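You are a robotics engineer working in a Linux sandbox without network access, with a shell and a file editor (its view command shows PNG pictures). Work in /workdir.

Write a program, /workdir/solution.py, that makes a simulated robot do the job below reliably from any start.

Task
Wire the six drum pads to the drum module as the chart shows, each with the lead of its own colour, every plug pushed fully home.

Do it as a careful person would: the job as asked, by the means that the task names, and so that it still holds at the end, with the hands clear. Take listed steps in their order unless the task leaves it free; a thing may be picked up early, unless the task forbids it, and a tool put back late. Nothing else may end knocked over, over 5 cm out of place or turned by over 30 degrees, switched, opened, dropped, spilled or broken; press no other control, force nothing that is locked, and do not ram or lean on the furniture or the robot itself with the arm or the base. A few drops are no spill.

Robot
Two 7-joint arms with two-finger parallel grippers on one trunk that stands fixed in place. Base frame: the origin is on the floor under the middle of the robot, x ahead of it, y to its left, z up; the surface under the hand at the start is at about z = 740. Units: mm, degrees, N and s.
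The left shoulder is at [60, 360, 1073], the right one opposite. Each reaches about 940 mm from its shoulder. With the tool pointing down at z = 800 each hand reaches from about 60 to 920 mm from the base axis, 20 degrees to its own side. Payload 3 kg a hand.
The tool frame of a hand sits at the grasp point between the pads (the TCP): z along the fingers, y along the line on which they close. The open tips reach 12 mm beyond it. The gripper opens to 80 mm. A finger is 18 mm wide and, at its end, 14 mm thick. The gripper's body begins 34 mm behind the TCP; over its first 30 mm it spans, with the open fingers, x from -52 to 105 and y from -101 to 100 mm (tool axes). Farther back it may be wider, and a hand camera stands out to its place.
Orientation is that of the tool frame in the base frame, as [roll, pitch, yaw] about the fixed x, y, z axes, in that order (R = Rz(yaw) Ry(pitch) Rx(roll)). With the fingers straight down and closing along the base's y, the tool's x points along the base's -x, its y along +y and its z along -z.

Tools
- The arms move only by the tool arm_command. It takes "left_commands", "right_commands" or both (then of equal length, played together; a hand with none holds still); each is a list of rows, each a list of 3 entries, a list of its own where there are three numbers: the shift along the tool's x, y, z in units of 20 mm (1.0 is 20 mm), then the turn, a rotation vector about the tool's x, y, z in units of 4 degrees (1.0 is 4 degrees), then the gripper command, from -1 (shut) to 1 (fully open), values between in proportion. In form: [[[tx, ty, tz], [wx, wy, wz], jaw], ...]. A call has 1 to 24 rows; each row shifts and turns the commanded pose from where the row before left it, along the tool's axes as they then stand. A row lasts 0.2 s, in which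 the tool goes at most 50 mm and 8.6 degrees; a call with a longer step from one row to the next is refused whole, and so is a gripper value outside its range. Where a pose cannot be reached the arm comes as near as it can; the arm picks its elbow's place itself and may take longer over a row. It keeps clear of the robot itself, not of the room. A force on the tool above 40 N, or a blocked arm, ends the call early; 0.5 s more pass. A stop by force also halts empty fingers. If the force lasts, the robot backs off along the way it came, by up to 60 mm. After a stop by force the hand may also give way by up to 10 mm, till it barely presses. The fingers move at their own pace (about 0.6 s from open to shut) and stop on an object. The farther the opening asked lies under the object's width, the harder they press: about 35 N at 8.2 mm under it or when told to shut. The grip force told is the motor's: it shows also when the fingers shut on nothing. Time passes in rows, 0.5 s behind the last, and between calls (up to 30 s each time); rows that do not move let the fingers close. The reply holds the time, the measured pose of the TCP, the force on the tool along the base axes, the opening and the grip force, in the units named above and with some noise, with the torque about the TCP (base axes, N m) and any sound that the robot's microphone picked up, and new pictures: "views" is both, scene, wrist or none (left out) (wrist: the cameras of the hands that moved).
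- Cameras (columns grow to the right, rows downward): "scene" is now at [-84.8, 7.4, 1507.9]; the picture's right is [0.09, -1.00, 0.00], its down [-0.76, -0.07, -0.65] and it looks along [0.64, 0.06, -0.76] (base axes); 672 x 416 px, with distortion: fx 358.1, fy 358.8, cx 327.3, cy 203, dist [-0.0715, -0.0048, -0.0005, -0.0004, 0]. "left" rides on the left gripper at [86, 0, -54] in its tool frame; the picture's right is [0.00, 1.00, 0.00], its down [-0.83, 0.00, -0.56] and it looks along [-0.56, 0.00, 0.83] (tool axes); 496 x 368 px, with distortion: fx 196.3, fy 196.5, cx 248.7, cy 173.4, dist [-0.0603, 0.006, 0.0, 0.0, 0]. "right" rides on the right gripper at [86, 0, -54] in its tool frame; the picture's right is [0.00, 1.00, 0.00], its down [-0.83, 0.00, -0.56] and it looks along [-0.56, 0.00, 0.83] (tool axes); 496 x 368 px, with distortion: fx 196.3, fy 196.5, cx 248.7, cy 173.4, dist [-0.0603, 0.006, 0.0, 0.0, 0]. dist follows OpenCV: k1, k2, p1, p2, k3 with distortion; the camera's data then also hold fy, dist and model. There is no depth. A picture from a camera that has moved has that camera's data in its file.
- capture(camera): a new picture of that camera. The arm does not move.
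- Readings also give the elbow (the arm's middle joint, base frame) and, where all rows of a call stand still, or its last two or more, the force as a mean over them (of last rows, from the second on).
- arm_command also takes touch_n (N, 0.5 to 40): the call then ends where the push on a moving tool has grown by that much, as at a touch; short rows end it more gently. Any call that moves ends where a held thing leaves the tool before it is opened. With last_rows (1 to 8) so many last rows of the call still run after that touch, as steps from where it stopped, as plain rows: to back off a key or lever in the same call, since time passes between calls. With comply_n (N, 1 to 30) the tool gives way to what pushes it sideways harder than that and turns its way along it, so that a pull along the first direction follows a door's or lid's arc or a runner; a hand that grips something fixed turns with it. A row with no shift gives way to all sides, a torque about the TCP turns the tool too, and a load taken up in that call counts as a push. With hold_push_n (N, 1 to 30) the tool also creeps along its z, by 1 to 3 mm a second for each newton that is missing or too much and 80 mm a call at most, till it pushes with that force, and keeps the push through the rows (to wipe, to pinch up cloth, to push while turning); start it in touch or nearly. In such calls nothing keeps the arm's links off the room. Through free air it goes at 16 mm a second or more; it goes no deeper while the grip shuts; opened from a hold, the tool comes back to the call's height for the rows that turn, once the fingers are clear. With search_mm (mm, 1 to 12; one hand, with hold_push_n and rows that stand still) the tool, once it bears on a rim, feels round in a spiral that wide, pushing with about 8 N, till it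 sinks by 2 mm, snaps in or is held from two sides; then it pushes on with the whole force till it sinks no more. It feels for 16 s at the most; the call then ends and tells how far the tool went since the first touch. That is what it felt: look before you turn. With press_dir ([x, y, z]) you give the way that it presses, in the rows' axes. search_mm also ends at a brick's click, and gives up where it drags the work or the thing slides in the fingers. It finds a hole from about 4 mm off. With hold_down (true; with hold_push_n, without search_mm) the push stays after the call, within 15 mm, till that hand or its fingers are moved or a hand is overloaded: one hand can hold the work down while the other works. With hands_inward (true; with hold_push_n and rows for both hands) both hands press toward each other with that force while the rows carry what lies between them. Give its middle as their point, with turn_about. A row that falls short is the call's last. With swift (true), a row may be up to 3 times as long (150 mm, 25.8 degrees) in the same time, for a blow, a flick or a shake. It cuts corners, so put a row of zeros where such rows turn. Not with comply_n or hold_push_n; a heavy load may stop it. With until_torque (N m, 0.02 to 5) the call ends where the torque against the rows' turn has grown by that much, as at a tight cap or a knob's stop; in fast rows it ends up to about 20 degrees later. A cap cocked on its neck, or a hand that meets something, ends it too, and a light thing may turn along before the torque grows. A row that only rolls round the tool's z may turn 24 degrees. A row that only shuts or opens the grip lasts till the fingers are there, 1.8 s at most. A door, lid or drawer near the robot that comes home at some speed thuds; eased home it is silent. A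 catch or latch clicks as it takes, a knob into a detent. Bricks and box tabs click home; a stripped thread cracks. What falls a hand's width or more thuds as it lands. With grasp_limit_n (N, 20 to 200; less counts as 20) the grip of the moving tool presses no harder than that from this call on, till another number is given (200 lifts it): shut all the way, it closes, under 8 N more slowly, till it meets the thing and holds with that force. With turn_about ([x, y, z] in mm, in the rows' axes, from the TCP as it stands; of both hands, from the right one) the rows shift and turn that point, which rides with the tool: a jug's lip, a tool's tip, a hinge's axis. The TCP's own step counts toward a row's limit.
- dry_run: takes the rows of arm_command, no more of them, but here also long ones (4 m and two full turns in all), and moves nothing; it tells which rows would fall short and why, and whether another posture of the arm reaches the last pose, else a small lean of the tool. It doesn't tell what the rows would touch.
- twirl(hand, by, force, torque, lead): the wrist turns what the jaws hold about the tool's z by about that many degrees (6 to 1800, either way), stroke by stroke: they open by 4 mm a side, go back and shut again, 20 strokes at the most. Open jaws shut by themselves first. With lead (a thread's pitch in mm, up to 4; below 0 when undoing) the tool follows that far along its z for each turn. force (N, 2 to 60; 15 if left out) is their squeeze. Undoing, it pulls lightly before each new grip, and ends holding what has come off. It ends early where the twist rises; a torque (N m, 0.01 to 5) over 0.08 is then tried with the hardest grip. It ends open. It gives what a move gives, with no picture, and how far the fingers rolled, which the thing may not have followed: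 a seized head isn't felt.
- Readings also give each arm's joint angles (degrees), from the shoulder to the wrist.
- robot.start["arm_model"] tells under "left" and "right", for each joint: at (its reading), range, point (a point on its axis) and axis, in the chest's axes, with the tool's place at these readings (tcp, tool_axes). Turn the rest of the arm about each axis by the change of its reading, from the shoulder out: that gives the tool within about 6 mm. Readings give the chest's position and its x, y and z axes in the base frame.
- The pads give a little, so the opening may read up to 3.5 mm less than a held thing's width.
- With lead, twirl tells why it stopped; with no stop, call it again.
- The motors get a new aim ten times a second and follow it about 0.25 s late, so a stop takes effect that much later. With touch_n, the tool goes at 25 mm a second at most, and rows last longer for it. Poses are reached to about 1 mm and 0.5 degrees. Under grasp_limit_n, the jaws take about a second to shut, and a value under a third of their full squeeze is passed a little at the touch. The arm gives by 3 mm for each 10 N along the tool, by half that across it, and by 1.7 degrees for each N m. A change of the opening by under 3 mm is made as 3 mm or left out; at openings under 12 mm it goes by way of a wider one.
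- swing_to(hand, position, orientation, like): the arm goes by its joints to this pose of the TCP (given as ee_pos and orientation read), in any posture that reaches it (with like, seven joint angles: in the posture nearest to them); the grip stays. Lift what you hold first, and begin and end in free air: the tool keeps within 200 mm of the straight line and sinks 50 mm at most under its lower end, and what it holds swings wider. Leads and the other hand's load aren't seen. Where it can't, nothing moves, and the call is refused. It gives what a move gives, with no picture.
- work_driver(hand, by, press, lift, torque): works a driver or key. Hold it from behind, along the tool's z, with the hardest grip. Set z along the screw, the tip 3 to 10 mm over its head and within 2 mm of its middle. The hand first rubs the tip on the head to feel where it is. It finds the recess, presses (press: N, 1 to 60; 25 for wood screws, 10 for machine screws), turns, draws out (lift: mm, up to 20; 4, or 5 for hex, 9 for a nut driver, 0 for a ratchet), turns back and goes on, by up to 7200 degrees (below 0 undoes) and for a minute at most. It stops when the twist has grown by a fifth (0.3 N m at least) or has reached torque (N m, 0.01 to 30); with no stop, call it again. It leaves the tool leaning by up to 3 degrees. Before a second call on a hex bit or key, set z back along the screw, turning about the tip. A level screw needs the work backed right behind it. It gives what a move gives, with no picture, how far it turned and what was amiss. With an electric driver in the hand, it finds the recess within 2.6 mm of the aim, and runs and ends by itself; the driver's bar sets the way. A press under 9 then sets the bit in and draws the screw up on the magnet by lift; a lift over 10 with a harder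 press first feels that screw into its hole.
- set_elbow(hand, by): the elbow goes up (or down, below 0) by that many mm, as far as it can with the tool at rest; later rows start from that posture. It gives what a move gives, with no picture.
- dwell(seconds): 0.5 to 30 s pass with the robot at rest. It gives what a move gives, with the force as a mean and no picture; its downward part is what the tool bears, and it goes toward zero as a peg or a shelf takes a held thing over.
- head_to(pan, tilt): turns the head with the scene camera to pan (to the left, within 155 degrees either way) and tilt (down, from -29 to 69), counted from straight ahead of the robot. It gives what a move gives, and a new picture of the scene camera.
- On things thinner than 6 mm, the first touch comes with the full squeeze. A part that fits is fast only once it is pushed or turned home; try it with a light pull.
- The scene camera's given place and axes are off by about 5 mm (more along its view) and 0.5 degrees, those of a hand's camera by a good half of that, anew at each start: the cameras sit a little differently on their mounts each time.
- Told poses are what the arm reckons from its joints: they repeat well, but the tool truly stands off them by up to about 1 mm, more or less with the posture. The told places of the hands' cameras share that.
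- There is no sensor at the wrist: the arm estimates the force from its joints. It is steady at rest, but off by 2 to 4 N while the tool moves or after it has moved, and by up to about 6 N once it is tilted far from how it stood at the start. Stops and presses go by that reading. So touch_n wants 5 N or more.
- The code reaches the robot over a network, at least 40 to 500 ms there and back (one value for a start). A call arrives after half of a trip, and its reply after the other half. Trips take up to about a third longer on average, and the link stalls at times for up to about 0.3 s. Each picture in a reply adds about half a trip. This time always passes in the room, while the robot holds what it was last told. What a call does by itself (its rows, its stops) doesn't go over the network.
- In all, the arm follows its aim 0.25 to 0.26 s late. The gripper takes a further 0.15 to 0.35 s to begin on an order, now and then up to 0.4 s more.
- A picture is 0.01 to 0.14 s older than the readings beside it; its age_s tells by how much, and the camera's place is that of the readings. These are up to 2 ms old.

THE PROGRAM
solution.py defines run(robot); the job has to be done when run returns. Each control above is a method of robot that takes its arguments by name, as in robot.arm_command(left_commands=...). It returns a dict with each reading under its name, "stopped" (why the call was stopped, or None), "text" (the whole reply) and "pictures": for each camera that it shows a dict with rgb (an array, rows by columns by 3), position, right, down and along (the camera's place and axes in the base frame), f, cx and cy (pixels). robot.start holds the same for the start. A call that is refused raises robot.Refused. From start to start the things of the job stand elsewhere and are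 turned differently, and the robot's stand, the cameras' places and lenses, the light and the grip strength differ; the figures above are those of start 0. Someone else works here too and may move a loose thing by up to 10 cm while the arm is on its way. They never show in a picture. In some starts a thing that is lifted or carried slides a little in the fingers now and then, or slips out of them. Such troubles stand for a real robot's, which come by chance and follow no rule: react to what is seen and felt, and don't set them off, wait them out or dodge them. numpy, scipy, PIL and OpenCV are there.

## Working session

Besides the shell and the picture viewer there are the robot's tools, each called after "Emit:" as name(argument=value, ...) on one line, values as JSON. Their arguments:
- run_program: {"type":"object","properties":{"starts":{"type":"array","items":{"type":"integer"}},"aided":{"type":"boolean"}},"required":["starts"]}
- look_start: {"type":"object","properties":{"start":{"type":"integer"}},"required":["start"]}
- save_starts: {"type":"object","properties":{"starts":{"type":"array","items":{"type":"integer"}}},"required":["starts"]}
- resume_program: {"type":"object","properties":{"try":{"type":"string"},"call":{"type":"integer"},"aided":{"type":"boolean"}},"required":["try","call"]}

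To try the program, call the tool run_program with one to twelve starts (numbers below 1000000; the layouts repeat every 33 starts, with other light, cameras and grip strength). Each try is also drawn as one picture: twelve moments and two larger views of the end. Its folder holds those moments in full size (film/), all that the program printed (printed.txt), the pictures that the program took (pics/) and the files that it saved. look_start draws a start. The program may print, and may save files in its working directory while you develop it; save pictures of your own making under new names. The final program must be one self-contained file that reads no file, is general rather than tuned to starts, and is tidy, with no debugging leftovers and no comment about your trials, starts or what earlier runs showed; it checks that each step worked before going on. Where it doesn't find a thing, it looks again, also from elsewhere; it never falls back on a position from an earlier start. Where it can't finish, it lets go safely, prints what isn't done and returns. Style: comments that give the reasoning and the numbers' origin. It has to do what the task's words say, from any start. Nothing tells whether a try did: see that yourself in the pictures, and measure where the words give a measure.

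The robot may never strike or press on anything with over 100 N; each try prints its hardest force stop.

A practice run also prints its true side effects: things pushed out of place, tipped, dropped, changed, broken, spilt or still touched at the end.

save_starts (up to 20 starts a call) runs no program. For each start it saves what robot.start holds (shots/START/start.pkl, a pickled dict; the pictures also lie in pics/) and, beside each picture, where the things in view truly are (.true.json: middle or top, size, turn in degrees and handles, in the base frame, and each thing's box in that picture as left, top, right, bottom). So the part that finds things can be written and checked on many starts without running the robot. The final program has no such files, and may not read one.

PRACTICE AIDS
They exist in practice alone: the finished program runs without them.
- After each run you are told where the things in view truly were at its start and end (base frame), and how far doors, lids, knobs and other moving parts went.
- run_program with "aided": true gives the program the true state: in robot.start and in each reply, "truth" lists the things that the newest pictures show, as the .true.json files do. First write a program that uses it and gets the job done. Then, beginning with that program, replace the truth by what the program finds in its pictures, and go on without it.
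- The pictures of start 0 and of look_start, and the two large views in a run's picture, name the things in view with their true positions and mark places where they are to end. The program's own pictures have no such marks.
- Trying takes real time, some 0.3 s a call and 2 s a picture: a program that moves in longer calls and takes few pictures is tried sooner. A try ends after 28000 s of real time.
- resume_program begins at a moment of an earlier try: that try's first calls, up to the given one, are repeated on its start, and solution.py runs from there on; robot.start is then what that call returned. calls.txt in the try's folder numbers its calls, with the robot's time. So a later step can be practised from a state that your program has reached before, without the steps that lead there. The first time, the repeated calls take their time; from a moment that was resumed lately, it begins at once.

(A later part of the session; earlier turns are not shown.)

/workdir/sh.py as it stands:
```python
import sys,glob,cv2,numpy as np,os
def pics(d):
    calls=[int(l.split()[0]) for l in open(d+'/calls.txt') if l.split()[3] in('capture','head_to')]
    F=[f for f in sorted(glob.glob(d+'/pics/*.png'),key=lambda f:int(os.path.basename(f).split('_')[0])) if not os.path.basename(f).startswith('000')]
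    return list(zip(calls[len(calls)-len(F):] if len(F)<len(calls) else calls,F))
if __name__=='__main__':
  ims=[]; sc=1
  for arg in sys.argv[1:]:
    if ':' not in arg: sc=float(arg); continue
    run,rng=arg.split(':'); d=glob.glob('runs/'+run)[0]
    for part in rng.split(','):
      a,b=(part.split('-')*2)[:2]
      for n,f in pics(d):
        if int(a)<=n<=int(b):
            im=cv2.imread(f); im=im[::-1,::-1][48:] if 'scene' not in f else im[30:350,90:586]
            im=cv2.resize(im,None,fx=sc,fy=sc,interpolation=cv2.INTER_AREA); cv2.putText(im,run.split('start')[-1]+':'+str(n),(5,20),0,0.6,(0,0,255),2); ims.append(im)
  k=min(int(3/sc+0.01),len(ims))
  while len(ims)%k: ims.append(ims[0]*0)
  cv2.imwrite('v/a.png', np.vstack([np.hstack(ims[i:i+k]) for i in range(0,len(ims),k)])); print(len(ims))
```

Emit:
run_program(starts=[116,117,118,120,121,122,123,124,128,129,131,132])

```text
start 116: the program ran to its end; ended at 814 s after 489 calls; force stops 0; side effects: none; picture: runs/027_start116/film.png
truly, at the start (base frame, mm): red lead middle [686.0, 220.0, 743.0]; red plug middle [649.0, 42.0, 747.0], turned 155.0 degrees; red plug middle [691.0, 39.0, 747.0], turned 168.0 degrees; white lead middle [463.0, 204.0, 743.0]; white plug middle [446.0, 23.0, 747.0], turned 7.0 degrees; white plug middle [487.0, 24.0, 747.0], turned 177.0 degrees; green lead middle [613.0, 307.0, 743.0]; green plug middle [559.0, 134.0, 747.0], turned -5.0 degrees; green plug middle [600.0, 126.0, 747.0], turned 165.0 degrees; yellow lead middle [513.0, -280.0, 743.0]; yellow plug middle [465.0, -102.0, 747.0], turned -174.0 degrees; yellow plug middle [504.0, -102.0, 747.0], turned 21.0 degrees; blue lead middle [658.0, -308.0, 743.0]; blue plug middle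 [635.0, -133.0, 747.0], turned 14.0 degrees; blue plug middle [677.0, -126.0, 747.0], turned -171.0 degrees; orange lead middle [619.0, -194.0, 746.0]
truly, at the end (base frame, mm): red lead middle [646.0, 136.0, 779.0]; red plug middle [713.0, 39.0, 776.0], turned -90.0 degrees; red plug middle [713.0, 374.0, 776.0], turned 91.0 degrees; white lead middle [550.0, 167.0, 760.0]; white plug middle [713.0, 265.0, 776.0], turned 96.0 degrees; white plug middle [713.0, 75.0, 776.0], turned 89.0 degrees; green lead middle [551.0, 62.0, 755.0]; green plug middle [713.0, 155.0, 776.0], turned 92.0 degrees; green plug middle [713.0, -33.0, 776.0], turned 92.0 degrees; yellow lead middle [568.0, -124.0, 755.0]; yellow plug middle [713.0, -185.0, 776.0], turned 90.0 degrees; yellow plug middle [713.0, 3.0, 776.0], turned 86.0 degrees; blue lead middle [545.0, -177.0, 753.0]; blue plug middle [713.0, -105.0, 776.0], turned -75.0 degrees; blue plug middle [713.0, -295.0, 776.0], turned 90.0 degrees; orange lead middle [580.0, -237.0, 760.0]
All six pads are wired.

start 117: the program ran to its end; ended at 748 s after 360 calls; force stops 0; side effects: none; picture: runs/027_start117/film.png
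truly, at the start (base frame, mm): red lead middle [682.0, 205.0, 743.0]; red plug middle [638.0, 29.0, 747.0], turned 152.0 degrees; red plug middle [679.0, 24.0, 747.0], turned 166.0 degrees; white lead middle [443.0, 280.0, 742.0]; white plug middle [461.0, 99.0, 747.0], turned -168.0 degrees; white plug middle [502.0, 108.0, 747.0], turned -168.0 degrees; green lead middle [552.0, 229.0, 743.0]; green plug middle [551.0, 47.0, 747.0], turned 12.0 degrees; green plug middle [593.0, 52.0, 747.0], turned -178.0 degrees; yellow lead middle [543.0, -292.0, 744.0]; yellow plug middle [470.0, -133.0, 747.0], turned 14.0 degrees; yellow plug middle [500.0, -112.0, 747.0], turned 25.0 degrees; blue lead middle [671.0, -252.0, 743.0]; blue plug middle [634.0, -83.0, 747.0], turned 25.0 degrees; blue plug middle [674.0, -68.0, 747.0], turned -162.0 degrees; orange lead middle [569.0, -260.0, 744.0]
truly, at the end (base frame, mm): red lead middle [623.0, 233.0, 757.0]; red plug middle [713.0, 39.0, 776.0], turned -90.0 degrees; red plug middle [713.0, 375.0, 776.0], turned 90.0 degrees; white lead middle [556.0, 159.0, 754.0]; white plug middle [713.0, 265.0, 776.0], turned -91.0 degrees; white plug middle [713.0, 75.0, 776.0], turned -91.0 degrees; green lead middle [543.0, 90.0, 753.0]; green plug middle [713.0, -33.0, 776.0], turned -89.0 degrees; green plug middle [713.0, 155.0, 776.0], turned 97.0 degrees; yellow lead middle [562.0, -114.0, 754.0]; yellow plug middle [713.0, -185.0, 776.0], turned -86.0 degrees; yellow plug middle [713.0, 3.0, 776.0], turned 84.0 degrees; blue lead middle [653.0, -259.0, 757.0]; blue plug middle [713.0, -105.0, 776.0], turned 92.0 degrees; blue plug middle [713.0, -295.0, 776.0], turned 89.0 degrees; orange lead middle [567.0, -223.0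, 754.0]
All six pads are wired.

start 118: the program ran to its end; ended at 702 s after 371 calls; force stops 0; side effects: none; picture: runs/027_start118/film.png
truly, at the start (base frame, mm): red lead middle [561.0, 238.0, 743.0]; red plug middle [548.0, 61.0, 747.0], turned 103.0 degrees; red plug middle [589.0, 56.0, 747.0], turned 170.0 degrees; white lead middle [374.0, 297.0, 744.0]; white plug middle [349.0, 118.0, 747.0], turned 178.0 degrees; white plug middle [382.0, 117.0, 747.0], turned 173.0 degrees; green lead middle [417.0, 282.0, 743.0]; green plug middle [431.0, 100.0, 747.0], turned -170.0 degrees; green plug middle [471.0, 110.0, 747.0], turned -170.0 degrees; yellow lead middle [422.0, -187.0, 747.0]; yellow plug middle [387.0, -8.0, 747.0], turned 13.0 degrees; yellow plug middle [431.0, -12.0, 747.0], turned -8.0 degrees; blue lead middle [580.0, -344.0, 743.0]; blue plug middle [547.0, -165.0, 747.0], turned 11.0 degrees; blue plug middle [589.0, -163.0, 747.0], turned -179.0 degrees; orange lead middle [437.0, -206.0, 743.0]
truly, at the end (base frame, mm): red lead middle [466.0, 198.0, 753.0]; red plug middle [613.0, 39.0, 776.0], turned 89.0 degrees; red plug middle [613.0, 375.0, 776.0], turned 91.0 degrees; white lead middle [456.0, 155.0, 759.0]; white plug middle [613.0, 265.0, 776.0], turned -94.0 degrees; white plug middle [613.0, 75.0, 776.0], turned -94.0 degrees; green lead middle [459.0, 80.0, 754.0]; green plug middle [613.0, 155.0, 776.0], turned 95.0 degrees; green plug middle [613.0, -33.0, 776.0], turned 90.0 degrees; yellow lead middle [440.0, -96.0, 757.0]; yellow plug middle [613.0, -185.0, 776.0], turned -97.0 degrees; yellow plug middle [613.0, 3.0, 776.0], turned -91.0 degrees; blue lead middle [441.0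, -197.0, 755.0]; blue plug middle [613.0, -105.0, 776.0], turned 85.0 degrees; blue plug middle [613.0, -295.0, 776.0], turned 90.0 degrees; orange lead middle [459.0, -237.0, 753.0]
All six pads are wired.

start 120: the program ran to its end; ended at 574 s after 355 calls; force stops 0; side effects: none; picture: runs/027_start120/film.png
truly, at the start (base frame, mm): red lead middle [610.0, 198.0, 743.0]; red plug middle [585.0, 24.0, 747.0], turned 82.0 degrees; red plug middle [626.0, 15.0, 747.0], turned 165.0 degrees; white lead middle [422.0, 204.0, 743.0]; white plug middle [422.0, 22.0, 747.0], turned 12.0 degrees; white plug middle [464.0, 27.0, 747.0], turned -178.0 degrees; green lead middle [527.0, 213.0, 743.0]; green plug middle [503.0, 33.0, 747.0], turned 5.0 degrees; green plug middle [545.0, 32.0, 747.0], turned 175.0 degrees; yellow lead middle [396.0, -276.0, 743.0]; yellow plug middle [405.0, -95.0, 747.0], turned -9.0 degrees; yellow plug middle [447.0, -102.0, 747.0], turned -5.0 degrees; blue lead middle [597.0, -279.0, 743.0]; blue plug middle [583.0, -98.0, 747.0], turned 4.0 degrees; blue plug middle [626.0, -100.0, 747.0], turned 175.0 degrees; orange lead middle [477.0, -369.0, 743.0]
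truly, at the end (base frame, mm): red lead middle [517.0, 208.0, 753.0]; red plug middle [663.0, 39.0, 776.0], turned -95.0 degrees; red plug middle [663.0, 375.0, 776.0], turned 91.0 degrees; white lead middle [503.0, 158.0, 755.0]; white plug middle [663.0, 265.0, 776.0], turned 94.0 degrees; white plug middle [663.0, 75.0, 776.0], turned 34.0 degrees; green lead middle [493.0, 90.0, 754.0]; green plug middle [663.0, -33.0, 776.0], turned 91.0 degrees; green plug middle [663.0, 155.0, 776.0], turned -96.0 degrees; yellow lead middle [510.0, -115.0, 754.0]; yellow plug middle [663.0, -185.0, 776.0], turned 89.0 degrees; yellow plug middle [663.0, 3.0, 776.0], turned 90.0 degrees; blue lead middle [497.0, -167.0, 756.0]; blue plug middle [663.0, -105.0, 776.0], turned 86.0 degrees; blue plug middle [663.0, -295.0, 776.0], turned 90.0 degrees; orange lead middle [509.0, -235.0, 754.0]
All six pads are wired.

start 121: the program ran to its end; ended at 1193 s after 587 calls; force stops 1, the hardest at 40 N; side effects: none; picture: runs/027_start121/film.png
truly, at the start (base frame, mm): red lead middle [568.0, 334.0, 743.0]; red plug middle [549.0, 153.0, 747.0], turned 160.0 degrees; red plug middle [591.0, 153.0, 747.0], turned 174.0 degrees; white lead middle [366.0, 234.0, 743.0]; white plug middle [369.0, 52.0, 747.0], turned 13.0 degrees; white plug middle [411.0, 58.0, 747.0], turned -177.0 degrees; green lead middle [478.0, 195.0, 743.0]; green plug middle [478.0, 14.0, 747.0], turned 12.0 degrees; green plug middle [519.0, 18.0, 747.0], turned -178.0 degrees; yellow lead middle [324.0, -336.0, 729.0]; yellow plug middle [348.0, -158.0, 747.0], turned -18.0 degrees; yellow plug middle [389.0, -172.0, 747.0], turned -20.0 degrees; blue lead middle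 [568.0, -284.0, 743.0]; blue plug middle [531.0, -107.0, 747.0], turned 12.0 degrees; blue plug middle [573.0, -103.0, 747.0], turned -178.0 degrees; orange lead middle [450.0, -284.0, 743.0]
truly, at the end (base frame, mm): red lead middle [515.0, 240.0, 758.0]; red plug middle [613.0, 39.0, 776.0], turned -90.0 degrees; red plug middle [613.0, 375.0, 776.0], turned 89.0 degrees; white lead middle [449.0, 172.0, 754.0]; white plug middle [613.0, 265.0, 776.0], turned -88.0 degrees; white plug middle [613.0, 75.0, 776.0], turned -85.0 degrees; green lead middle [439.0, 64.0, 754.0]; green plug middle [613.0, -33.0, 776.0], turned 89.0 degrees; green plug middle [613.0, 155.0, 776.0], turned 90.0 degrees; yellow lead middle [495.0, -82.0, 756.0]; yellow plug middle [535.0, -170.0, 747.0], turned 61.0 degrees; yellow plug middle [613.0, -185.0, 776.0], turned 88.0 degrees; blue lead middle [493.0, -175.0, 754.0]; blue plug middle [613.0, -105.0, 776.0], turned 87.0 degrees; blue plug middle [613.0, -295.0, 776.0], turned 89.0 degrees; orange lead middle [459.0, -236.0, 754.0]
Not done: the yellow lead is not home in input 3.
The last trouble: the yellow lead lies out of reach

start 122: the program ran to its end; ended at 832 s after 441 calls; force stops 0; side effects: none; picture: runs/027_start122/film.png
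truly, at the start (base frame, mm): red lead middle [598.0, 201.0, 743.0]; red plug middle [583.0, 21.0, 747.0], turned 162.0 degrees; red plug middle [625.0, 22.0, 747.0], turned 175.0 degrees; white lead middle [473.0, 199.0, 743.0]; white plug middle [415.0, 28.0, 747.0], turned -7.0 degrees; white plug middle [455.0, 17.0, 747.0], turned 160.0 degrees; green lead middle [516.0, 217.0, 744.0]; green plug middle [485.0, 39.0, 747.0], turned -10.0 degrees; green plug middle [536.0, 35.0, 747.0], turned 2.0 degrees; yellow lead middle [416.0, -324.0, 743.0]; yellow plug middle [420.0, -143.0, 747.0], turned 167.0 degrees; yellow plug middle [462.0, -149.0, 747.0], turned 166.0 degrees; blue lead middle [621.0, -268.0, 743.0]; blue plug middle [589.0, -98.0, 747.0], turned 23.0 degrees; blue plug middle [629.0, -85.0, 747.0], turned -164.0 degrees; orange lead middle [515.0, -280.0, 743.0]
truly, at the end (base frame, mm): red lead middle [513.0, 211.0, 753.0]; red plug middle [663.0, 39.0, 776.0], turned 91.0 degrees; red plug middle [663.0, 375.0, 776.0], turned 91.0 degrees; white lead middle [505.0, 158.0, 753.0]; white plug middle [663.0, 265.0, 776.0], turned 91.0 degrees; white plug middle [663.0, 75.0, 776.0], turned 92.0 degrees; green lead middle [494.0, 92.0, 754.0]; green plug middle [663.0, -33.0, 776.0], turned 92.0 degrees; green plug middle [663.0, 155.0, 776.0], turned 91.0 degrees; yellow lead middle [491.0, -92.0, 759.0]; yellow plug middle [663.0, -185.0, 776.0], turned 90.0 degrees; yellow plug middle [663.0, 3.0, 776.0], turned -88.0 degrees; blue lead middle [497.0, -178.0, 753.0]; blue plug middle [663.0, -105.0, 776.0], turned 90.0 degrees; blue plug middle [663.0, -295.0, 776.0], turned 89.0 degrees; orange lead middle [508.0, -237.0, 755.0]
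All six pads are wired.

start 123: the program ran to its end; ended at 695 s after 415 calls; force stops 0; side effects: none; picture: runs/027_start123/film.png
truly, at the start (base frame, mm): red lead middle [584.0, 237.0, 744.0]; red plug middle [637.0, 64.0, 747.0], turned 24.0 degrees; red plug middle [677.0, 80.0, 747.0], turned 24.0 degrees; white lead middle [557.0, 276.0, 747.0]; white plug middle [465.0, 121.0, 747.0], turned 162.0 degrees; white plug middle [499.0, 104.0, 747.0], turned 160.0 degrees; green lead middle [554.0, 237.0, 746.0]; green plug middle [548.0, 56.0, 747.0], turned -176.0 degrees; green plug middle [583.0, 59.0, 747.0], turned -171.0 degrees; yellow lead middle [506.0, -277.0, 743.0]; yellow plug middle [456.0, -100.0, 747.0], turned -169.0 degrees; yellow plug middle [498.0, -98.0, 747.0], turned -177.0 degrees; blue lead middle [633.0, -328.0, 743.0]; blue plug middle [625.0, -147.0, 747.0], turned 2.0 degrees; blue plug middle [667.0, -149.0, 747.0], turned 147.0 degrees; orange lead middle [521.0, -287.0, 747.0]
truly, at the end (base frame, mm): red lead middle [580.0, 172.0, 758.0]; red plug middle [713.0, 39.0, 776.0], turned 90.0 degrees; red plug middle [713.0, 375.0, 776.0], turned 90.0 degrees; white lead middle [585.0, 176.0, 757.0]; white plug middle [713.0, 265.0, 776.0], turned -89.0 degrees; white plug middle [713.0, 75.0, 776.0], turned -87.0 degrees; green lead middle [588.0, 120.0, 760.0]; green plug middle [713.0, -33.0, 776.0], turned 85.0 degrees; green plug middle [713.0, 155.0, 776.0], turned 92.0 degrees; yellow lead middle [575.0, -132.0, 755.0]; yellow plug middle [713.0, -185.0, 776.0], turned 90.0 degrees; yellow plug middle [713.0, 3.0, 776.0], turned 91.0 degrees; blue lead middle [540.0, -199.0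, 755.0]; blue plug middle [713.0, -105.0, 776.0], turned 90.0 degrees; blue plug middle [713.0, -295.0, 776.0], turned 89.0 degrees; orange lead middle [574.0, -232.0, 759.0]
All six pads are wired.

start 124: the program ran to its end; ended at 988 s after 543 calls; force stops 0; side effects: none; picture: runs/027_start124/film.png
truly, at the start (base frame, mm): red lead middle [614.0, 288.0, 745.0]; red plug middle [588.0, 111.0, 747.0], turned 178.0 degrees; red plug middle [628.0, 107.0, 747.0], turned -177.0 degrees; white lead middle [474.0, 230.0, 743.0]; white plug middle [420.0, 56.0, 747.0], turned -5.0 degrees; white plug middle [461.0, 49.0, 747.0], turned 165.0 degrees; green lead middle [594.0, 189.0, 744.0]; green plug middle [542.0, 14.0, 747.0], turned 165.0 degrees; green plug middle [584.0, 9.0, 747.0], turned 168.0 degrees; yellow lead middle [411.0, -267.0, 743.0]; yellow plug middle [398.0, -80.0, 747.0], turned 178.0 degrees; yellow plug middle [441.0, -95.0, 747.0], turned 12.0 degrees; blue lead middle [569.0, -317.0, 743.0]; blue plug middle [577.0, -136.0, 747.0], turned 0.0 degrees; blue plug middle [619.0, -142.0, 747.0], turned 167.0 degrees; orange lead middle [478.0, -326.0, 743.0]
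truly, at the end (base frame, mm): red lead middle [527.0, 207.0, 757.0]; red plug middle [663.0, 39.0, 776.0], turned 91.0 degrees; red plug middle [663.0, 375.0, 776.0], turned 90.0 degrees; white lead middle [501.0, 173.0, 754.0]; white plug middle [663.0, 265.0, 776.0], turned 91.0 degrees; white plug middle [663.0, 75.0, 776.0], turned 90.0 degrees; green lead middle [488.0, 63.0, 761.0]; green plug middle [663.0, 155.0, 776.0], turned -90.0 degrees; green plug middle [663.0, -33.0, 776.0], turned -89.0 degrees; yellow lead middle [473.0, -198.0, 748.0]; yellow plug middle [633.0, -179.0, 747.0], turned -68.0 degrees; yellow plug middle [663.0, -185.0, 776.0], turned -91.0 degrees; blue lead middle [496.0, -220.0, 753.0]; blue plug middle [663.0, -105.0, 776.0], turned 89.0 degrees; blue plug middle [663.0, -295.0, 776.0], turned 89.0 degrees; orange lead middle [509.0, -240.0, 758.0]
Not done: the yellow lead is not home in input 3.
The last trouble: the yellow plug is no longer there

start 128: the program ran to its end; ended at 728 s after 409 calls; force stops 0; side effects: none; picture: runs/027_start128/film.png
truly, at the start (base frame, mm): red lead middle [622.0, 222.0, 745.0]; red plug middle [649.0, 43.0, 747.0], turned -162.0 degrees; red plug middle [690.0, 53.0, 747.0], turned -169.0 degrees; white lead middle [464.0, 234.0, 743.0]; white plug middle [451.0, 53.0, 747.0], turned 8.0 degrees; white plug middle [493.0, 55.0, 747.0], turned 178.0 degrees; green lead middle [600.0, 303.0, 746.0]; green plug middle [529.0, 138.0, 747.0], turned 155.0 degrees; green plug middle [557.0, 131.0, 748.0], turned 161.0 degrees; yellow lead middle [461.0, -266.0, 743.0]; yellow plug middle [464.0, -84.0, 747.0], turned 167.0 degrees; yellow plug middle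 [506.0, -90.0, 747.0], turned 166.0 degrees; blue lead middle [658.0, -314.0, 743.0]; blue plug middle [642.0, -138.0, 747.0], turned 11.0 degrees; blue plug middle [684.0, -133.0, 747.0], turned -174.0 degrees; orange lead middle [572.0, -178.0, 743.0]
truly, at the end (base frame, mm): red lead middle [574.0, 194.0, 760.0]; red plug middle [713.0, 39.0, 776.0], turned 92.0 degrees; red plug middle [713.0, 375.0, 776.0], turned -91.0 degrees; white lead middle [550.0, 171.0, 753.0]; white plug middle [713.0, 265.0, 776.0], turned 91.0 degrees; white plug middle [713.0, 75.0, 776.0], turned -94.0 degrees; green lead middle [590.0, 108.0, 767.0]; green plug middle [713.0, 155.0, 776.0], turned -87.0 degrees; green plug middle [713.0, -33.0, 776.0], turned -90.0 degrees; yellow lead middle [560.0, -114.0, 755.0]; yellow plug middle [713.0, -185.0, 776.0], turned -66.0 degrees; yellow plug middle [713.0, 3.0, 776.0], turned 93.0 degrees; blue lead middle [547.0, -164.0, 756.0]; blue plug middle [713.0, -105.0, 776.0], turned 90.0 degrees; blue plug middle [713.0, -295.0, 776.0], turned 90.0 degrees; orange lead middle [559.0, -237.0, 758.0]
All six pads are wired.

start 129: the program ran to its end; ended at 931 s after 496 calls; force stops 0; side effects: none; picture: runs/027_start129/film.png
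truly, at the start (base frame, mm): red lead middle [662.0, 264.0, 743.0]; red plug middle [631.0, 85.0, 747.0], turned 156.0 degrees; red plug middle [672.0, 83.0, 747.0], turned 170.0 degrees; white lead middle [465.0, 289.0, 745.0]; white plug middle [461.0, 105.0, 747.0], turned -165.0 degrees; white plug middle [507.0, 113.0, 747.0], turned 0.0 degrees; green lead middle [479.0, 189.0, 743.0]; green plug middle [535.0, 15.0, 747.0], turned -157.0 degrees; green plug middle [573.0, 35.0, 747.0], turned -168.0 degrees; yellow lead middle [484.0, -263.0, 743.0]; yellow plug middle [451.0, -84.0, 747.0], turned 178.0 degrees; yellow plug middle [493.0, -81.0, 747.0], turned 178.0 degrees; blue lead middle [688.0, -308.0, 744.0]; blue plug middle [640.0, -144.0, 747.0], turned 23.0 degrees; blue plug middle [694.0, -123.0, 747.0], turned -8.0 degrees; orange lead middle [587.0, -295.0, 743.0]
truly, at the end (base frame, mm): red lead middle [619.0, 232.0, 757.0]; red plug middle [713.0, 39.0, 776.0], turned -90.0 degrees; red plug middle [713.0, 375.0, 776.0], turned 87.0 degrees; white lead middle [556.0, 157.0, 754.0]; white plug middle [713.0, 265.0, 776.0], turned 92.0 degrees; white plug middle [713.0, 75.0, 776.0], turned 88.0 degrees; green lead middle [543.0, 89.0, 752.0]; green plug middle [713.0, -33.0, 776.0], turned 88.0 degrees; green plug middle [713.0, 155.0, 776.0], turned 91.0 degrees; yellow lead middle [551.0, -95.0, 755.0]; yellow plug middle [713.0, -185.0, 776.0], turned -70.0 degrees; yellow plug middle [713.0, 3.0, 776.0], turned -88.0 degrees; blue lead middle [551.0, -197.0, 757.0]; blue plug middle [713.0, -105.0, 776.0], turned -90.0 degrees; blue plug middle [713.0, -295.0, 776.0], turned -91.0 degrees; orange lead middle [601.0, -221.0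, 769.0]
All six pads are wired.

start 131: the program ran to its end; ended at 924 s after 536 calls; force stops 0; side effects: none; picture: runs/027_start131/film.png
truly, at the start (base frame, mm): red lead middle [583.0, 317.0, 743.0]; red plug middle [539.0, 141.0, 747.0], turned 13.0 degrees; red plug middle [581.0, 136.0, 747.0], turned 160.0 degrees; white lead middle [441.0, 236.0, 743.0]; white plug middle [363.0, 72.0, 747.0], turned -12.0 degrees; white plug middle [402.0, 58.0, 747.0], turned 157.0 degrees; green lead middle [509.0, 192.0, 745.0]; green plug middle [526.0, 12.0, 747.0], turned 17.0 degrees; green plug middle [566.0, 22.0, 747.0], turned -169.0 degrees; yellow lead middle [403.0, -286.0, 744.0]; yellow plug middle [354.0, -111.0, 747.0], turned 3.0 degrees; yellow plug middle [398.0, -104.0, 747.0], turned -105.0 degrees; blue lead middle [525.0, -337.0, 743.0]; blue plug middle [543.0, -156.0, 747.0], turned -5.0 degrees; blue plug middle [584.0, -165.0, 747.0], turned 165.0 degrees; orange lead middle [397.0, -239.0, 744.0]
truly, at the end (base frame, mm): red lead middle [510.0, 235.0, 758.0]; red plug middle [613.0, 39.0, 776.0], turned -91.0 degrees; red plug middle [613.0, 375.0, 776.0], turned 89.0 degrees; white lead middle [450.0, 170.0, 755.0]; white plug middle [613.0, 265.0, 776.0], turned -95.0 degrees; white plug middle [613.0, 75.0, 776.0], turned 89.0 degrees; green lead middle [459.0, 57.0, 756.0]; green plug middle [613.0, 155.0, 776.0], turned 91.0 degrees; green plug middle [613.0, -33.0, 776.0], turned -90.0 degrees; yellow lead middle [451.0, -97.0, 754.0]; yellow plug middle [613.0, -185.0, 776.0], turned -89.0 degrees; yellow plug middle [613.0, 3.0, 776.0], turned -90.0 degrees; blue lead middle [442.0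, -195.0, 752.0]; blue plug middle [613.0, -105.0, 776.0], turned 92.0 degrees; blue plug middle [613.0, -295.0, 776.0], turned 90.0 degrees; orange lead middle [479.0, -236.0, 758.0]
All six pads are wired.

start 132: the program ran to its end; ended at 785 s after 429 calls; force stops 0; side effects: none; picture: runs/027_start132/film.png
truly, at the start (base frame, mm): red lead middle [564.0, 294.0, 743.0]; red plug middle [537.0, 114.0, 747.0], turned 158.0 degrees; red plug middle [579.0, 113.0, 747.0], turned 171.0 degrees; white lead middle [395.0, 317.0, 743.0]; white plug middle [374.0, 136.0, 747.0], turned 7.0 degrees; white plug middle [416.0, 136.0, 747.0], turned 175.0 degrees; green lead middle [500.0, 415.0, 743.0]; green plug middle [451.0, 250.0, 747.0], turned -24.0 degrees; green plug middle [489.0, 232.0, 747.0], turned 151.0 degrees; yellow lead middle [406.0, -218.0, 744.0]; yellow plug middle [358.0, -43.0, 747.0], turned 174.0 degrees; yellow plug middle [404.0, -36.0, 747.0], turned 14.0 degrees; blue lead middle [525.0, -238.0, 743.0]; blue plug middle [545.0, -58.0, 747.0], turned -6.0 degrees; blue plug middle [586.0, -67.0, 747.0], turned 164.0 degrees; orange lead middle [450.0, -203.0, 743.0]
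truly, at the end (base frame, mm): red lead middle [525.0, 313.0, 762.0]; red plug middle [613.0, 139.0, 776.0], turned -90.0 degrees; red plug middle [613.0, 475.0, 776.0], turned 90.0 degrees; white lead middle [450.0, 271.0, 755.0]; white plug middle [613.0, 365.0, 776.0], turned 92.0 degrees; white plug middle [613.0, 175.0, 776.0], turned 101.0 degrees; green lead middle [506.0, 242.0, 767.0]; green plug middle [613.0, 255.0, 776.0], turned 94.0 degrees; green plug middle [613.0, 67.0, 776.0], turned -90.0 degrees; yellow lead middle [462.0, -18.0, 756.0]; yellow plug middle [613.0, -85.0, 776.0], turned 89.0 degrees; yellow plug middle [613.0, 103.0, 776.0], turned 92.0 degrees; blue lead middle [440.0, -97.0, 756.0]; blue plug middle [613.0, -5.0, 776.0], turned 88.0 degrees; blue plug middle [613.0, -195.0, 776.0], turned 89.0 degrees; orange lead middle [459.0, -129.0, 753.0]
All six pads are wired.
```

```bash
cd /workdir; grep -v -E '  push|regrip|swung|turn -?[0-9]|socket -|socket [0-9]' runs/027_start121/log.txt | sed -n '/right rack/,$p' | cut -c1-150 | awk '{k=$0; sub(/^ *[0-9]+ c[0-9]+/,"",k); k=substr(k,1,22); c[k]++; if(c[k]<=4) print}' | head -95
```

```text
  290 c152 right rack [619.1 -15.3 740.1] -0.004257356953580811 [-2.3  3.9 -0.2 -0.2 -0.  -0.1] 0.06536175770921204
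  294 c155 orange -390.0 [(array([171., -97.]), 79, 0.53), (array([ 129., -102.]), 79, 0.5)] 4.6
  299 c157 close [ 130.6 -101.7] 82 0.66 sides turned 0.0 lean 0.0 tips 0.6 -4.0 0.0 cost 2.3
  311 c162 touch True early -0.7 [-0.1  0.   1.4]
  314 c164 gap 13.0
  329 c171 fed [14.1  0.  -0.2] [-2.7  2.6 -3.1]
  341 c177 SEATED orange -390.0
  344 c180 blue -280.0 [(array([  87., -101.]), 94, 0.68), (array([ 46., -98.]), 98, 0.56)] 6.1
  349 c182 close [ 45.2 -97.8] 95 0.74 ends turned -90.0 lean 16.0 tips 8.1 0.0 0.0 cost 5.4
  358 c185 touch True early -0.2 [-1.1  1.7  1.2]
  360 c187 gap 30.8
  374 c192 fed [ 8.9 -0.1 -0.3] [-0.9  0.4 -1.7]
  403 c209 SEATED blue -280.0
  405 c212 blue -90.0 [(array([  85., -127.]), 98, 0.72)] 3.9
  410 c214 close [  84.7 -126.6] 98 0.81 ends turned -90.0 lean 0.0 tips 10.7 0.0 0.0 cost 3.5
  419 c218 touch True early -0.2 [1.4 1.2 0.5]
  422 c220 gap 30.8
  437 c227 fed [10.5  0.9 -0.5] [-1.5  2.2 -0.7]
  469 c246 SEATED blue -90.0
  472 c249 yellow -170.0 [(array([ 233., -170.]), 61, 0.54), (array([ 276., -152.]), 71, 0.41)] 12.5
  478 c251 close [ 274.7 -149.5] 68 0.56 sides turned 0.0 lean 0.0 tips 4.8 0.0 2.5 cost 11.5
  485 c254 touch True early 3.7 [1.8 1.3 1.8]
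  485 c254 SETBACK: the fingers came down on something
  493 c258 yellow -170.0 [(array([ 231., -170.]), 63, 0.67), (array([ 276., -152.]), 71, 0.39)] 18.6
  499 c260 pluck cost 18.5 cover 0 score 0.42
  499 c260 DRAG [ 275. -150.] 68 at 8 33 cost 82.2
  510 c264 touch True early -0.8 [-1.3  1.4 -0.1]
  512 c266 gap 3.6
  512 c266   spot [234. -78.] 68
  517 c267   trail [ 285. -180.  106.] [ 6.1  1.8 -2.1] 3.6
  530 c274 yellow -170.0 [(array([ 233., -174.]), 52, 0.54), (array([ 259., -150.]), -157, 0.38)] 31.3
  536 c276 pluck cost 22.1 cover 0 score 0.64
  536 c276 DRAG [ 262. -152.] 41 at 8 22 cost 85.2
  546 c279 touch True early -1.0 [0.9 0.1 0.9]
  548 c281 gap 3.8
  548 c281   spot [218. -86.] 41
  554 c282   trail [ 282. -174.  104.] [ 6.9  3.5 -2.9] 3.8
  564 c288 yellow -170.0 [(array([ 228., -181.]), 48, 0.58), (array([ 253., -151.]), -170, 0.33)] 18.0
  574 c291 close [ 253.2 -151.2] -171 0.37 sides turned 0.0 lean 0.0 tips 0.6 -4.0 2.5 cost 18.9
  584 c296 touch True early -1.1 [ 0.9 -0.9  0.1]
  588 c299 gap 13.4
  606 c306 fed [12.5 -0.6 -1.4] [-8.6 -1.1 -0.1]
  637 c315 SETBACK: the plug did not snap home
  662 c328 close [ 201.4 -174.7] -38 0.69 ends turned 90.0 lean 0.0 tips 10.7 0.0 3.0 cost 11.2
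  673 c333 touch True early -0.3 [ 0.5  0.3 -1.8]
  676 c335 gap 30.8
  687 c340 fed [ 8.3 -0.5 -0.6] [-1.2 -0.1 -2. ]
  718 c359 SEATED yellow -170.0
  721 c362 yellow 18.0 [(array([  86., -158.]), 146, 0.38)] 35.4
  726 c364 pluck cost 34.2 cover 32 score 0.41
  726 c364 SETBACK: the yellow lead lies out of reach
  731 c367 yellow 18.0 [(array([  86., -158.]), 146, 0.37)] 35.4
  737 c369 pluck cost 34.3 cover 32 score 0.41
  737 c369 SETBACK: the yellow lead lies out of reach
  742 c372 yellow 18.0 [(array([  86., -158.]), 146, 0.37)] 35.2
  748 c374 pluck cost 34.2 cover 32 score 0.41
  748 c374 SETBACK: the yellow lead lies out of reach
  753 c377 yellow 18.0 [(array([  86., -158.]), 146, 0.37)] 35.1
  758 c379 pluck cost 34.2 cover 34 score 0.41
  758 c379 SETBACK: the yellow lead lies out of reach
  769 c384 pluck cost 34.3 cover 32 score 0.41
  779 c389 close [  86.4 -156.4] 146 0.41 ends turned -90.0 lean 23.0 tips 6.9 0.0 0.0 cost 34.1
  788 c393 touch True early 12.5 [1.  1.5 3.8]
  788 c393 SETBACK: the fingers came down on something
  802 c399 close [  85.9 -156.8] 145 0.42 ends turned -90.0 lean 23.0 tips 6.9 0.0 0.0 cost 37.8
  813 c403 touch True early 3.0 [0.8 0.9 3. ]
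  816 c405 gap 18.5
  816 c405 SETBACK: the fingers closed to 18 mm, which is not the barrel
  826 c410 orange -54.0 [(array([ 173., -223.]), 49, 0.71)] 25.3
  831 c412 pluck cost 25.2 cover 54 score 0.81
  831 c412 DRAG [ 172. -221.] 50 at 64 58 cost 0.5
  839 c415 touch True early -0.7 [0.2 0.8 3. ]
  842 c417 gap 3.1
  842 c417   spot [ 186. -262.] 50
  863 c421   trail [ 243. -331.   42.] [0.8 0.6 0.5] 3.1
  875 c428 orange -54.0 [(array([ 196., -258.]), 52, 0.68)] 1.2
  880 c430 close [ 193.  -255.4] 51 0.81 sides turned 0.0 lean 0.0 tips 0.6 -4.0 0.0 cost 0.2
  891 c435 touch True early -0.7 [1.1 0.6 1.1]
  893 c437 gap 13.2
  907 c443 fed [13.9  0.1 -0.6] [-3.3 -0.4  2. ]
  916 c448 SEATED orange -54.0
  929 c455 pluck cost 54.9 cover 34 score 0.47
  937 c459 green -18.0 [(array([120.,  74.]), -61, 0.66)] 3.5
  942 c461 close [121.7  75.3] -61 0.74 ends turned 90.0 lean 0.0 tips 10.7 0.0 0.0 cost 3.6
  950 c464 touch True early -1.0 [-1.   0.2  1.1]
  953 c466 gap 30.8
  966 c472 fed [ 9.7 -0.4 -0.3] [-2.5  0.1 -1.2]
  998 c491 SEATED green -18.0
 1001 c494 white 90.0 [(array([198.,  87.]), -86, 0.55)] 0.3
 1008 c496 close [197.2  86.4] -85 0.64 sides turned 0.0 lean 0.0 tips 0.6 -4.0 0.0 cost 0.3
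 1015 c499 touch True early -1.4 [0.5 1.7 1.4]
 1018 c501 gap 13.0
 1033 c508 fed [13.5 -1.2 -1. ] [-4.9 -1.8 -0.6]
 1044 c514 SEATED white 90.0
 1065 c524 pluck cost 46.9 cover 32 score 0.46
```

```bash
cd /workdir && grep -v -E '  push|regrip|swung|turn -?[0-9]|socket -|socket [0-9]' runs/027_start124/log.txt | sed -n '/SEATED yellow -170/,$p' | cut -c1-150 | awk '{k=$0; sub(/^ *[0-9]+ c[0-9]+/,"",k); k=substr(k,1,22); c[k]++; if(c[k]<=4) print}' | head -60
```

```text
  630 c346 SEATED yellow -170.0
  632 c349 yellow 18.0 [(array([  86., -170.]), -162, 0.35)] 21.1
  636 c351 SETBACK: the yellow plug is no longer there
  641 c354 yellow 18.0 [(array([  86., -170.]), -162, 0.36)] 20.9
  646 c356 SETBACK: the yellow plug is no longer there
  650 c359 yellow 18.0 [(array([  86., -170.]), -162, 0.34)] 20.9
  655 c361 SETBACK: the yellow plug is no longer there
  659 c364 yellow 18.0 [(array([  87., -170.]), -162, 0.33)] 21.1
  664 c366 SETBACK: the yellow plug is no longer there
  710 c392 white 90.0 [(array([207.,  73.]), -100, 0.72)] 0.3
  715 c394 close [206.9  72.6] -99 0.72 sides turned 0.0 lean 0.0 tips 0.6 -4.0 0.0 cost 0.3
  724 c399 touch True early -1.5 [-0.4 -1.  -0.2]
  726 c401 gap 13.3
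  739 c407 fed [14.1 -0.2 -0.6] [-4.2 -0.1 -1. ]
  749 c413 SEATED white 90.0
  752 c416 green -18.0 [(array([196.,  -9.]), -56, 0.7)] 2.7
  756 c418 close [196.8  -9.6] -57 0.73 sides turned 0.0 lean 0.0 tips 0.6 -4.0 0.0 cost 0.2
  764 c422 touch True early -1.5 [ 0.6 -2.1  0.1]
  766 c424 gap 12.9
  777 c429 fed [13.7 -0.4  0.2] [-2.7 -2.1  0.4]
  785 c434 SEATED green -18.0
  796 c441 orange -54.0 [(array([ 187., -212.]), 72, 0.4)] 29.4
  801 c443 pluck cost 25.7 cover 64 score 0.61
  801 c443 DRAG [ 187. -210.] 76 at 64 76 cost 1.3
  808 c446 touch True early -0.7 [-1.   1.8  1.5]
  810 c448 gap 3.1
  810 c448   spot [ 186. -110.] 76
  836 c452   trail [ 208. -198.   43.] [0.2 1.  0.5] 3.1
  846 c458 orange -54.0 [(array([ 181., -115.]), 82, 0.37)] 4.7
  850 c460 close [ 179.1 -115.3] 82 0.59 ends turned -90.0 lean 0.0 tips 10.7 0.0 0.0 cost 5.2
  859 c465 touch True early -0.5 [-0.7  0.1 -0.1]
  862 c467 gap 30.8
  874 c473 fed [10.4  1.5  0.3] [-3.1  2.1 -0.1]
  900 c491 SEATED orange -54.0
  988 c543 DONE 11
```

```bash
cd /workdir && python sh.py '027_start121:247-364' 0.75
```

```text
20
```

View /workdir/v/a.png

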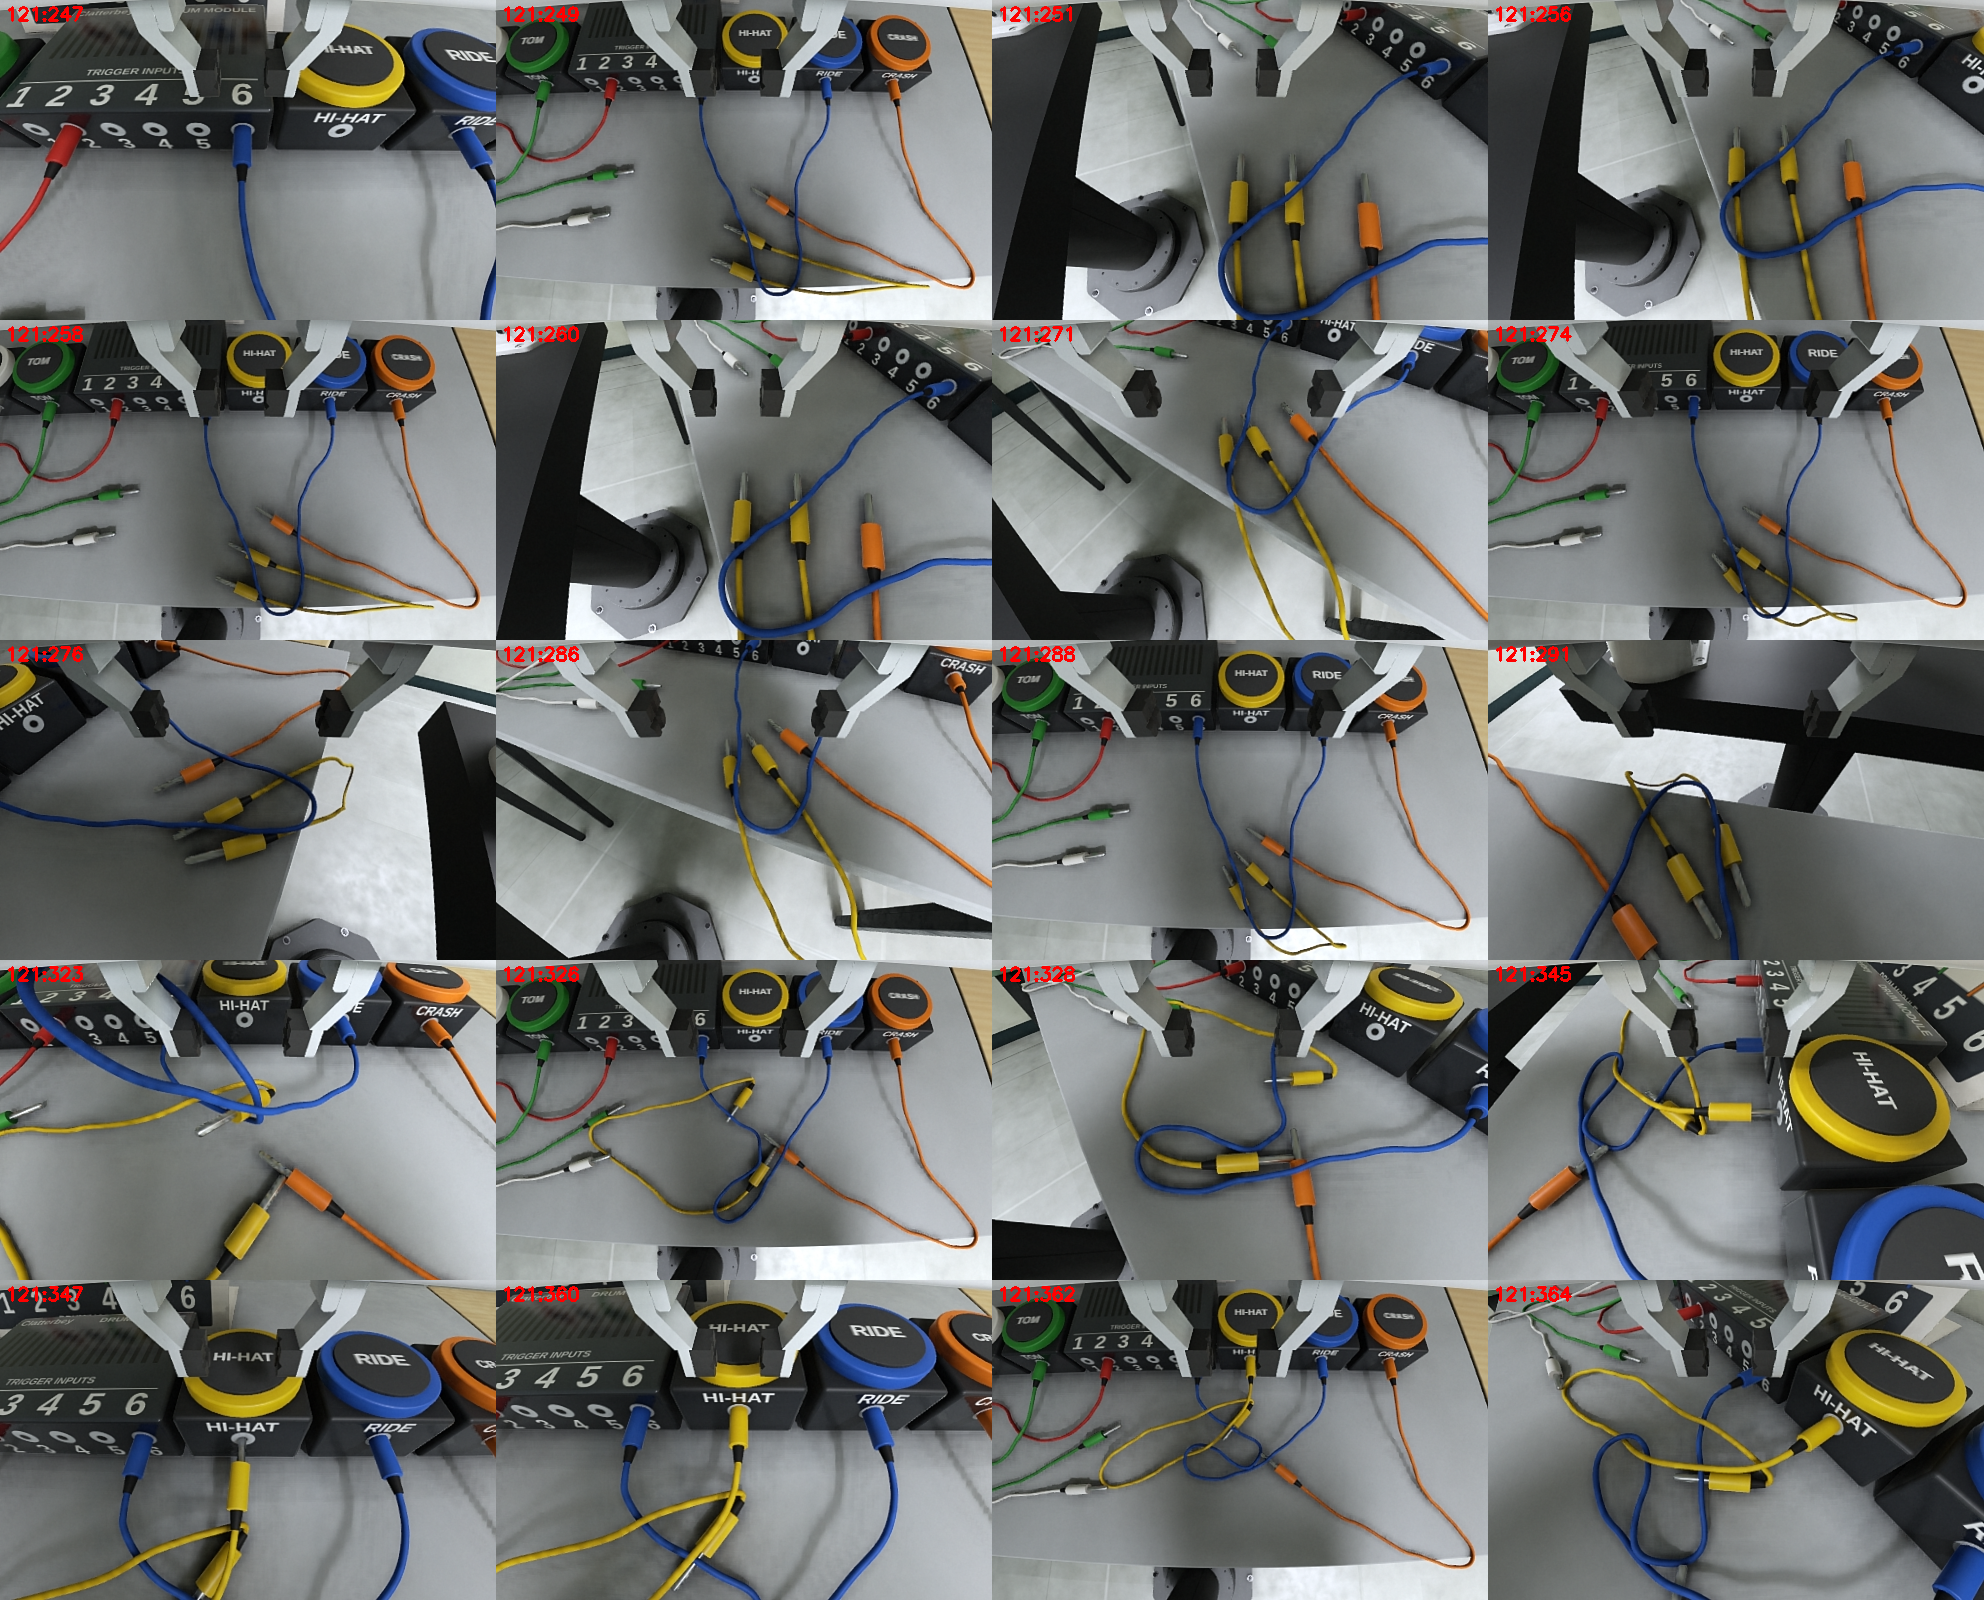

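```bash
cd /workdir && grep -v -E '  push|regrip|swung|turn -?[0-9]|socket -|socket [0-9]' runs/027_start124/log.txt | sed -n '/SEATED blue -90/,/SEATED yellow -170/p' | cut -c1-150; python sh.py '027_start124:255-352' 0.75
```

```text
  518 c274 SEATED blue -90.0
  520 c277 yellow -170.0 [(array([268., -75.]), 85, 0.41), (array([226., -92.]), 76, 0.39)] 5.8
  524 c279 close [271.  -75.3] 90 0.56 ends turned -90.0 lean 0.0 tips 10.7 0.0 0.0 cost 4.2
  531 c282 touch True early -0.6 [-0.2  2.   2.3]
  533 c284 gap 30.8
  546 c291 fed [ 7.9 -0.2 -1. ] [-1.3  0.3 -3.3]
  555 c298 SETBACK: the plug did not stay in its socket
  558 c301 yellow -170.0 [(array([  46., -168.]), -12, 0.44), (array([222., -59.]), 102, 0.41)] 9.3
  562 c303 close [227.  -60.8] 112 0.56 ends turned -90.0 lean 0.0 tips 10.7 0.0 0.0 cost 9.1
  570 c307 touch True early -0.5 [-0.5  1.2  1.3]
  572 c309 gap 30.8
  585 c316 fed [-1.6 -0.   0.2] [-0.5  1.7  0.3]
  592 c321 fed [-1.6  0.4  3.5] [-1.6  1.  -1.7]
  597 c325 fed [-1.5  0.4 -4.4] [-1.1  1.   0.7]
  603 c328 fed [7.9 4.5 0.3] [-1.9  3.3  0.8]
  630 c346 SEATED yellow -170.0
16
```

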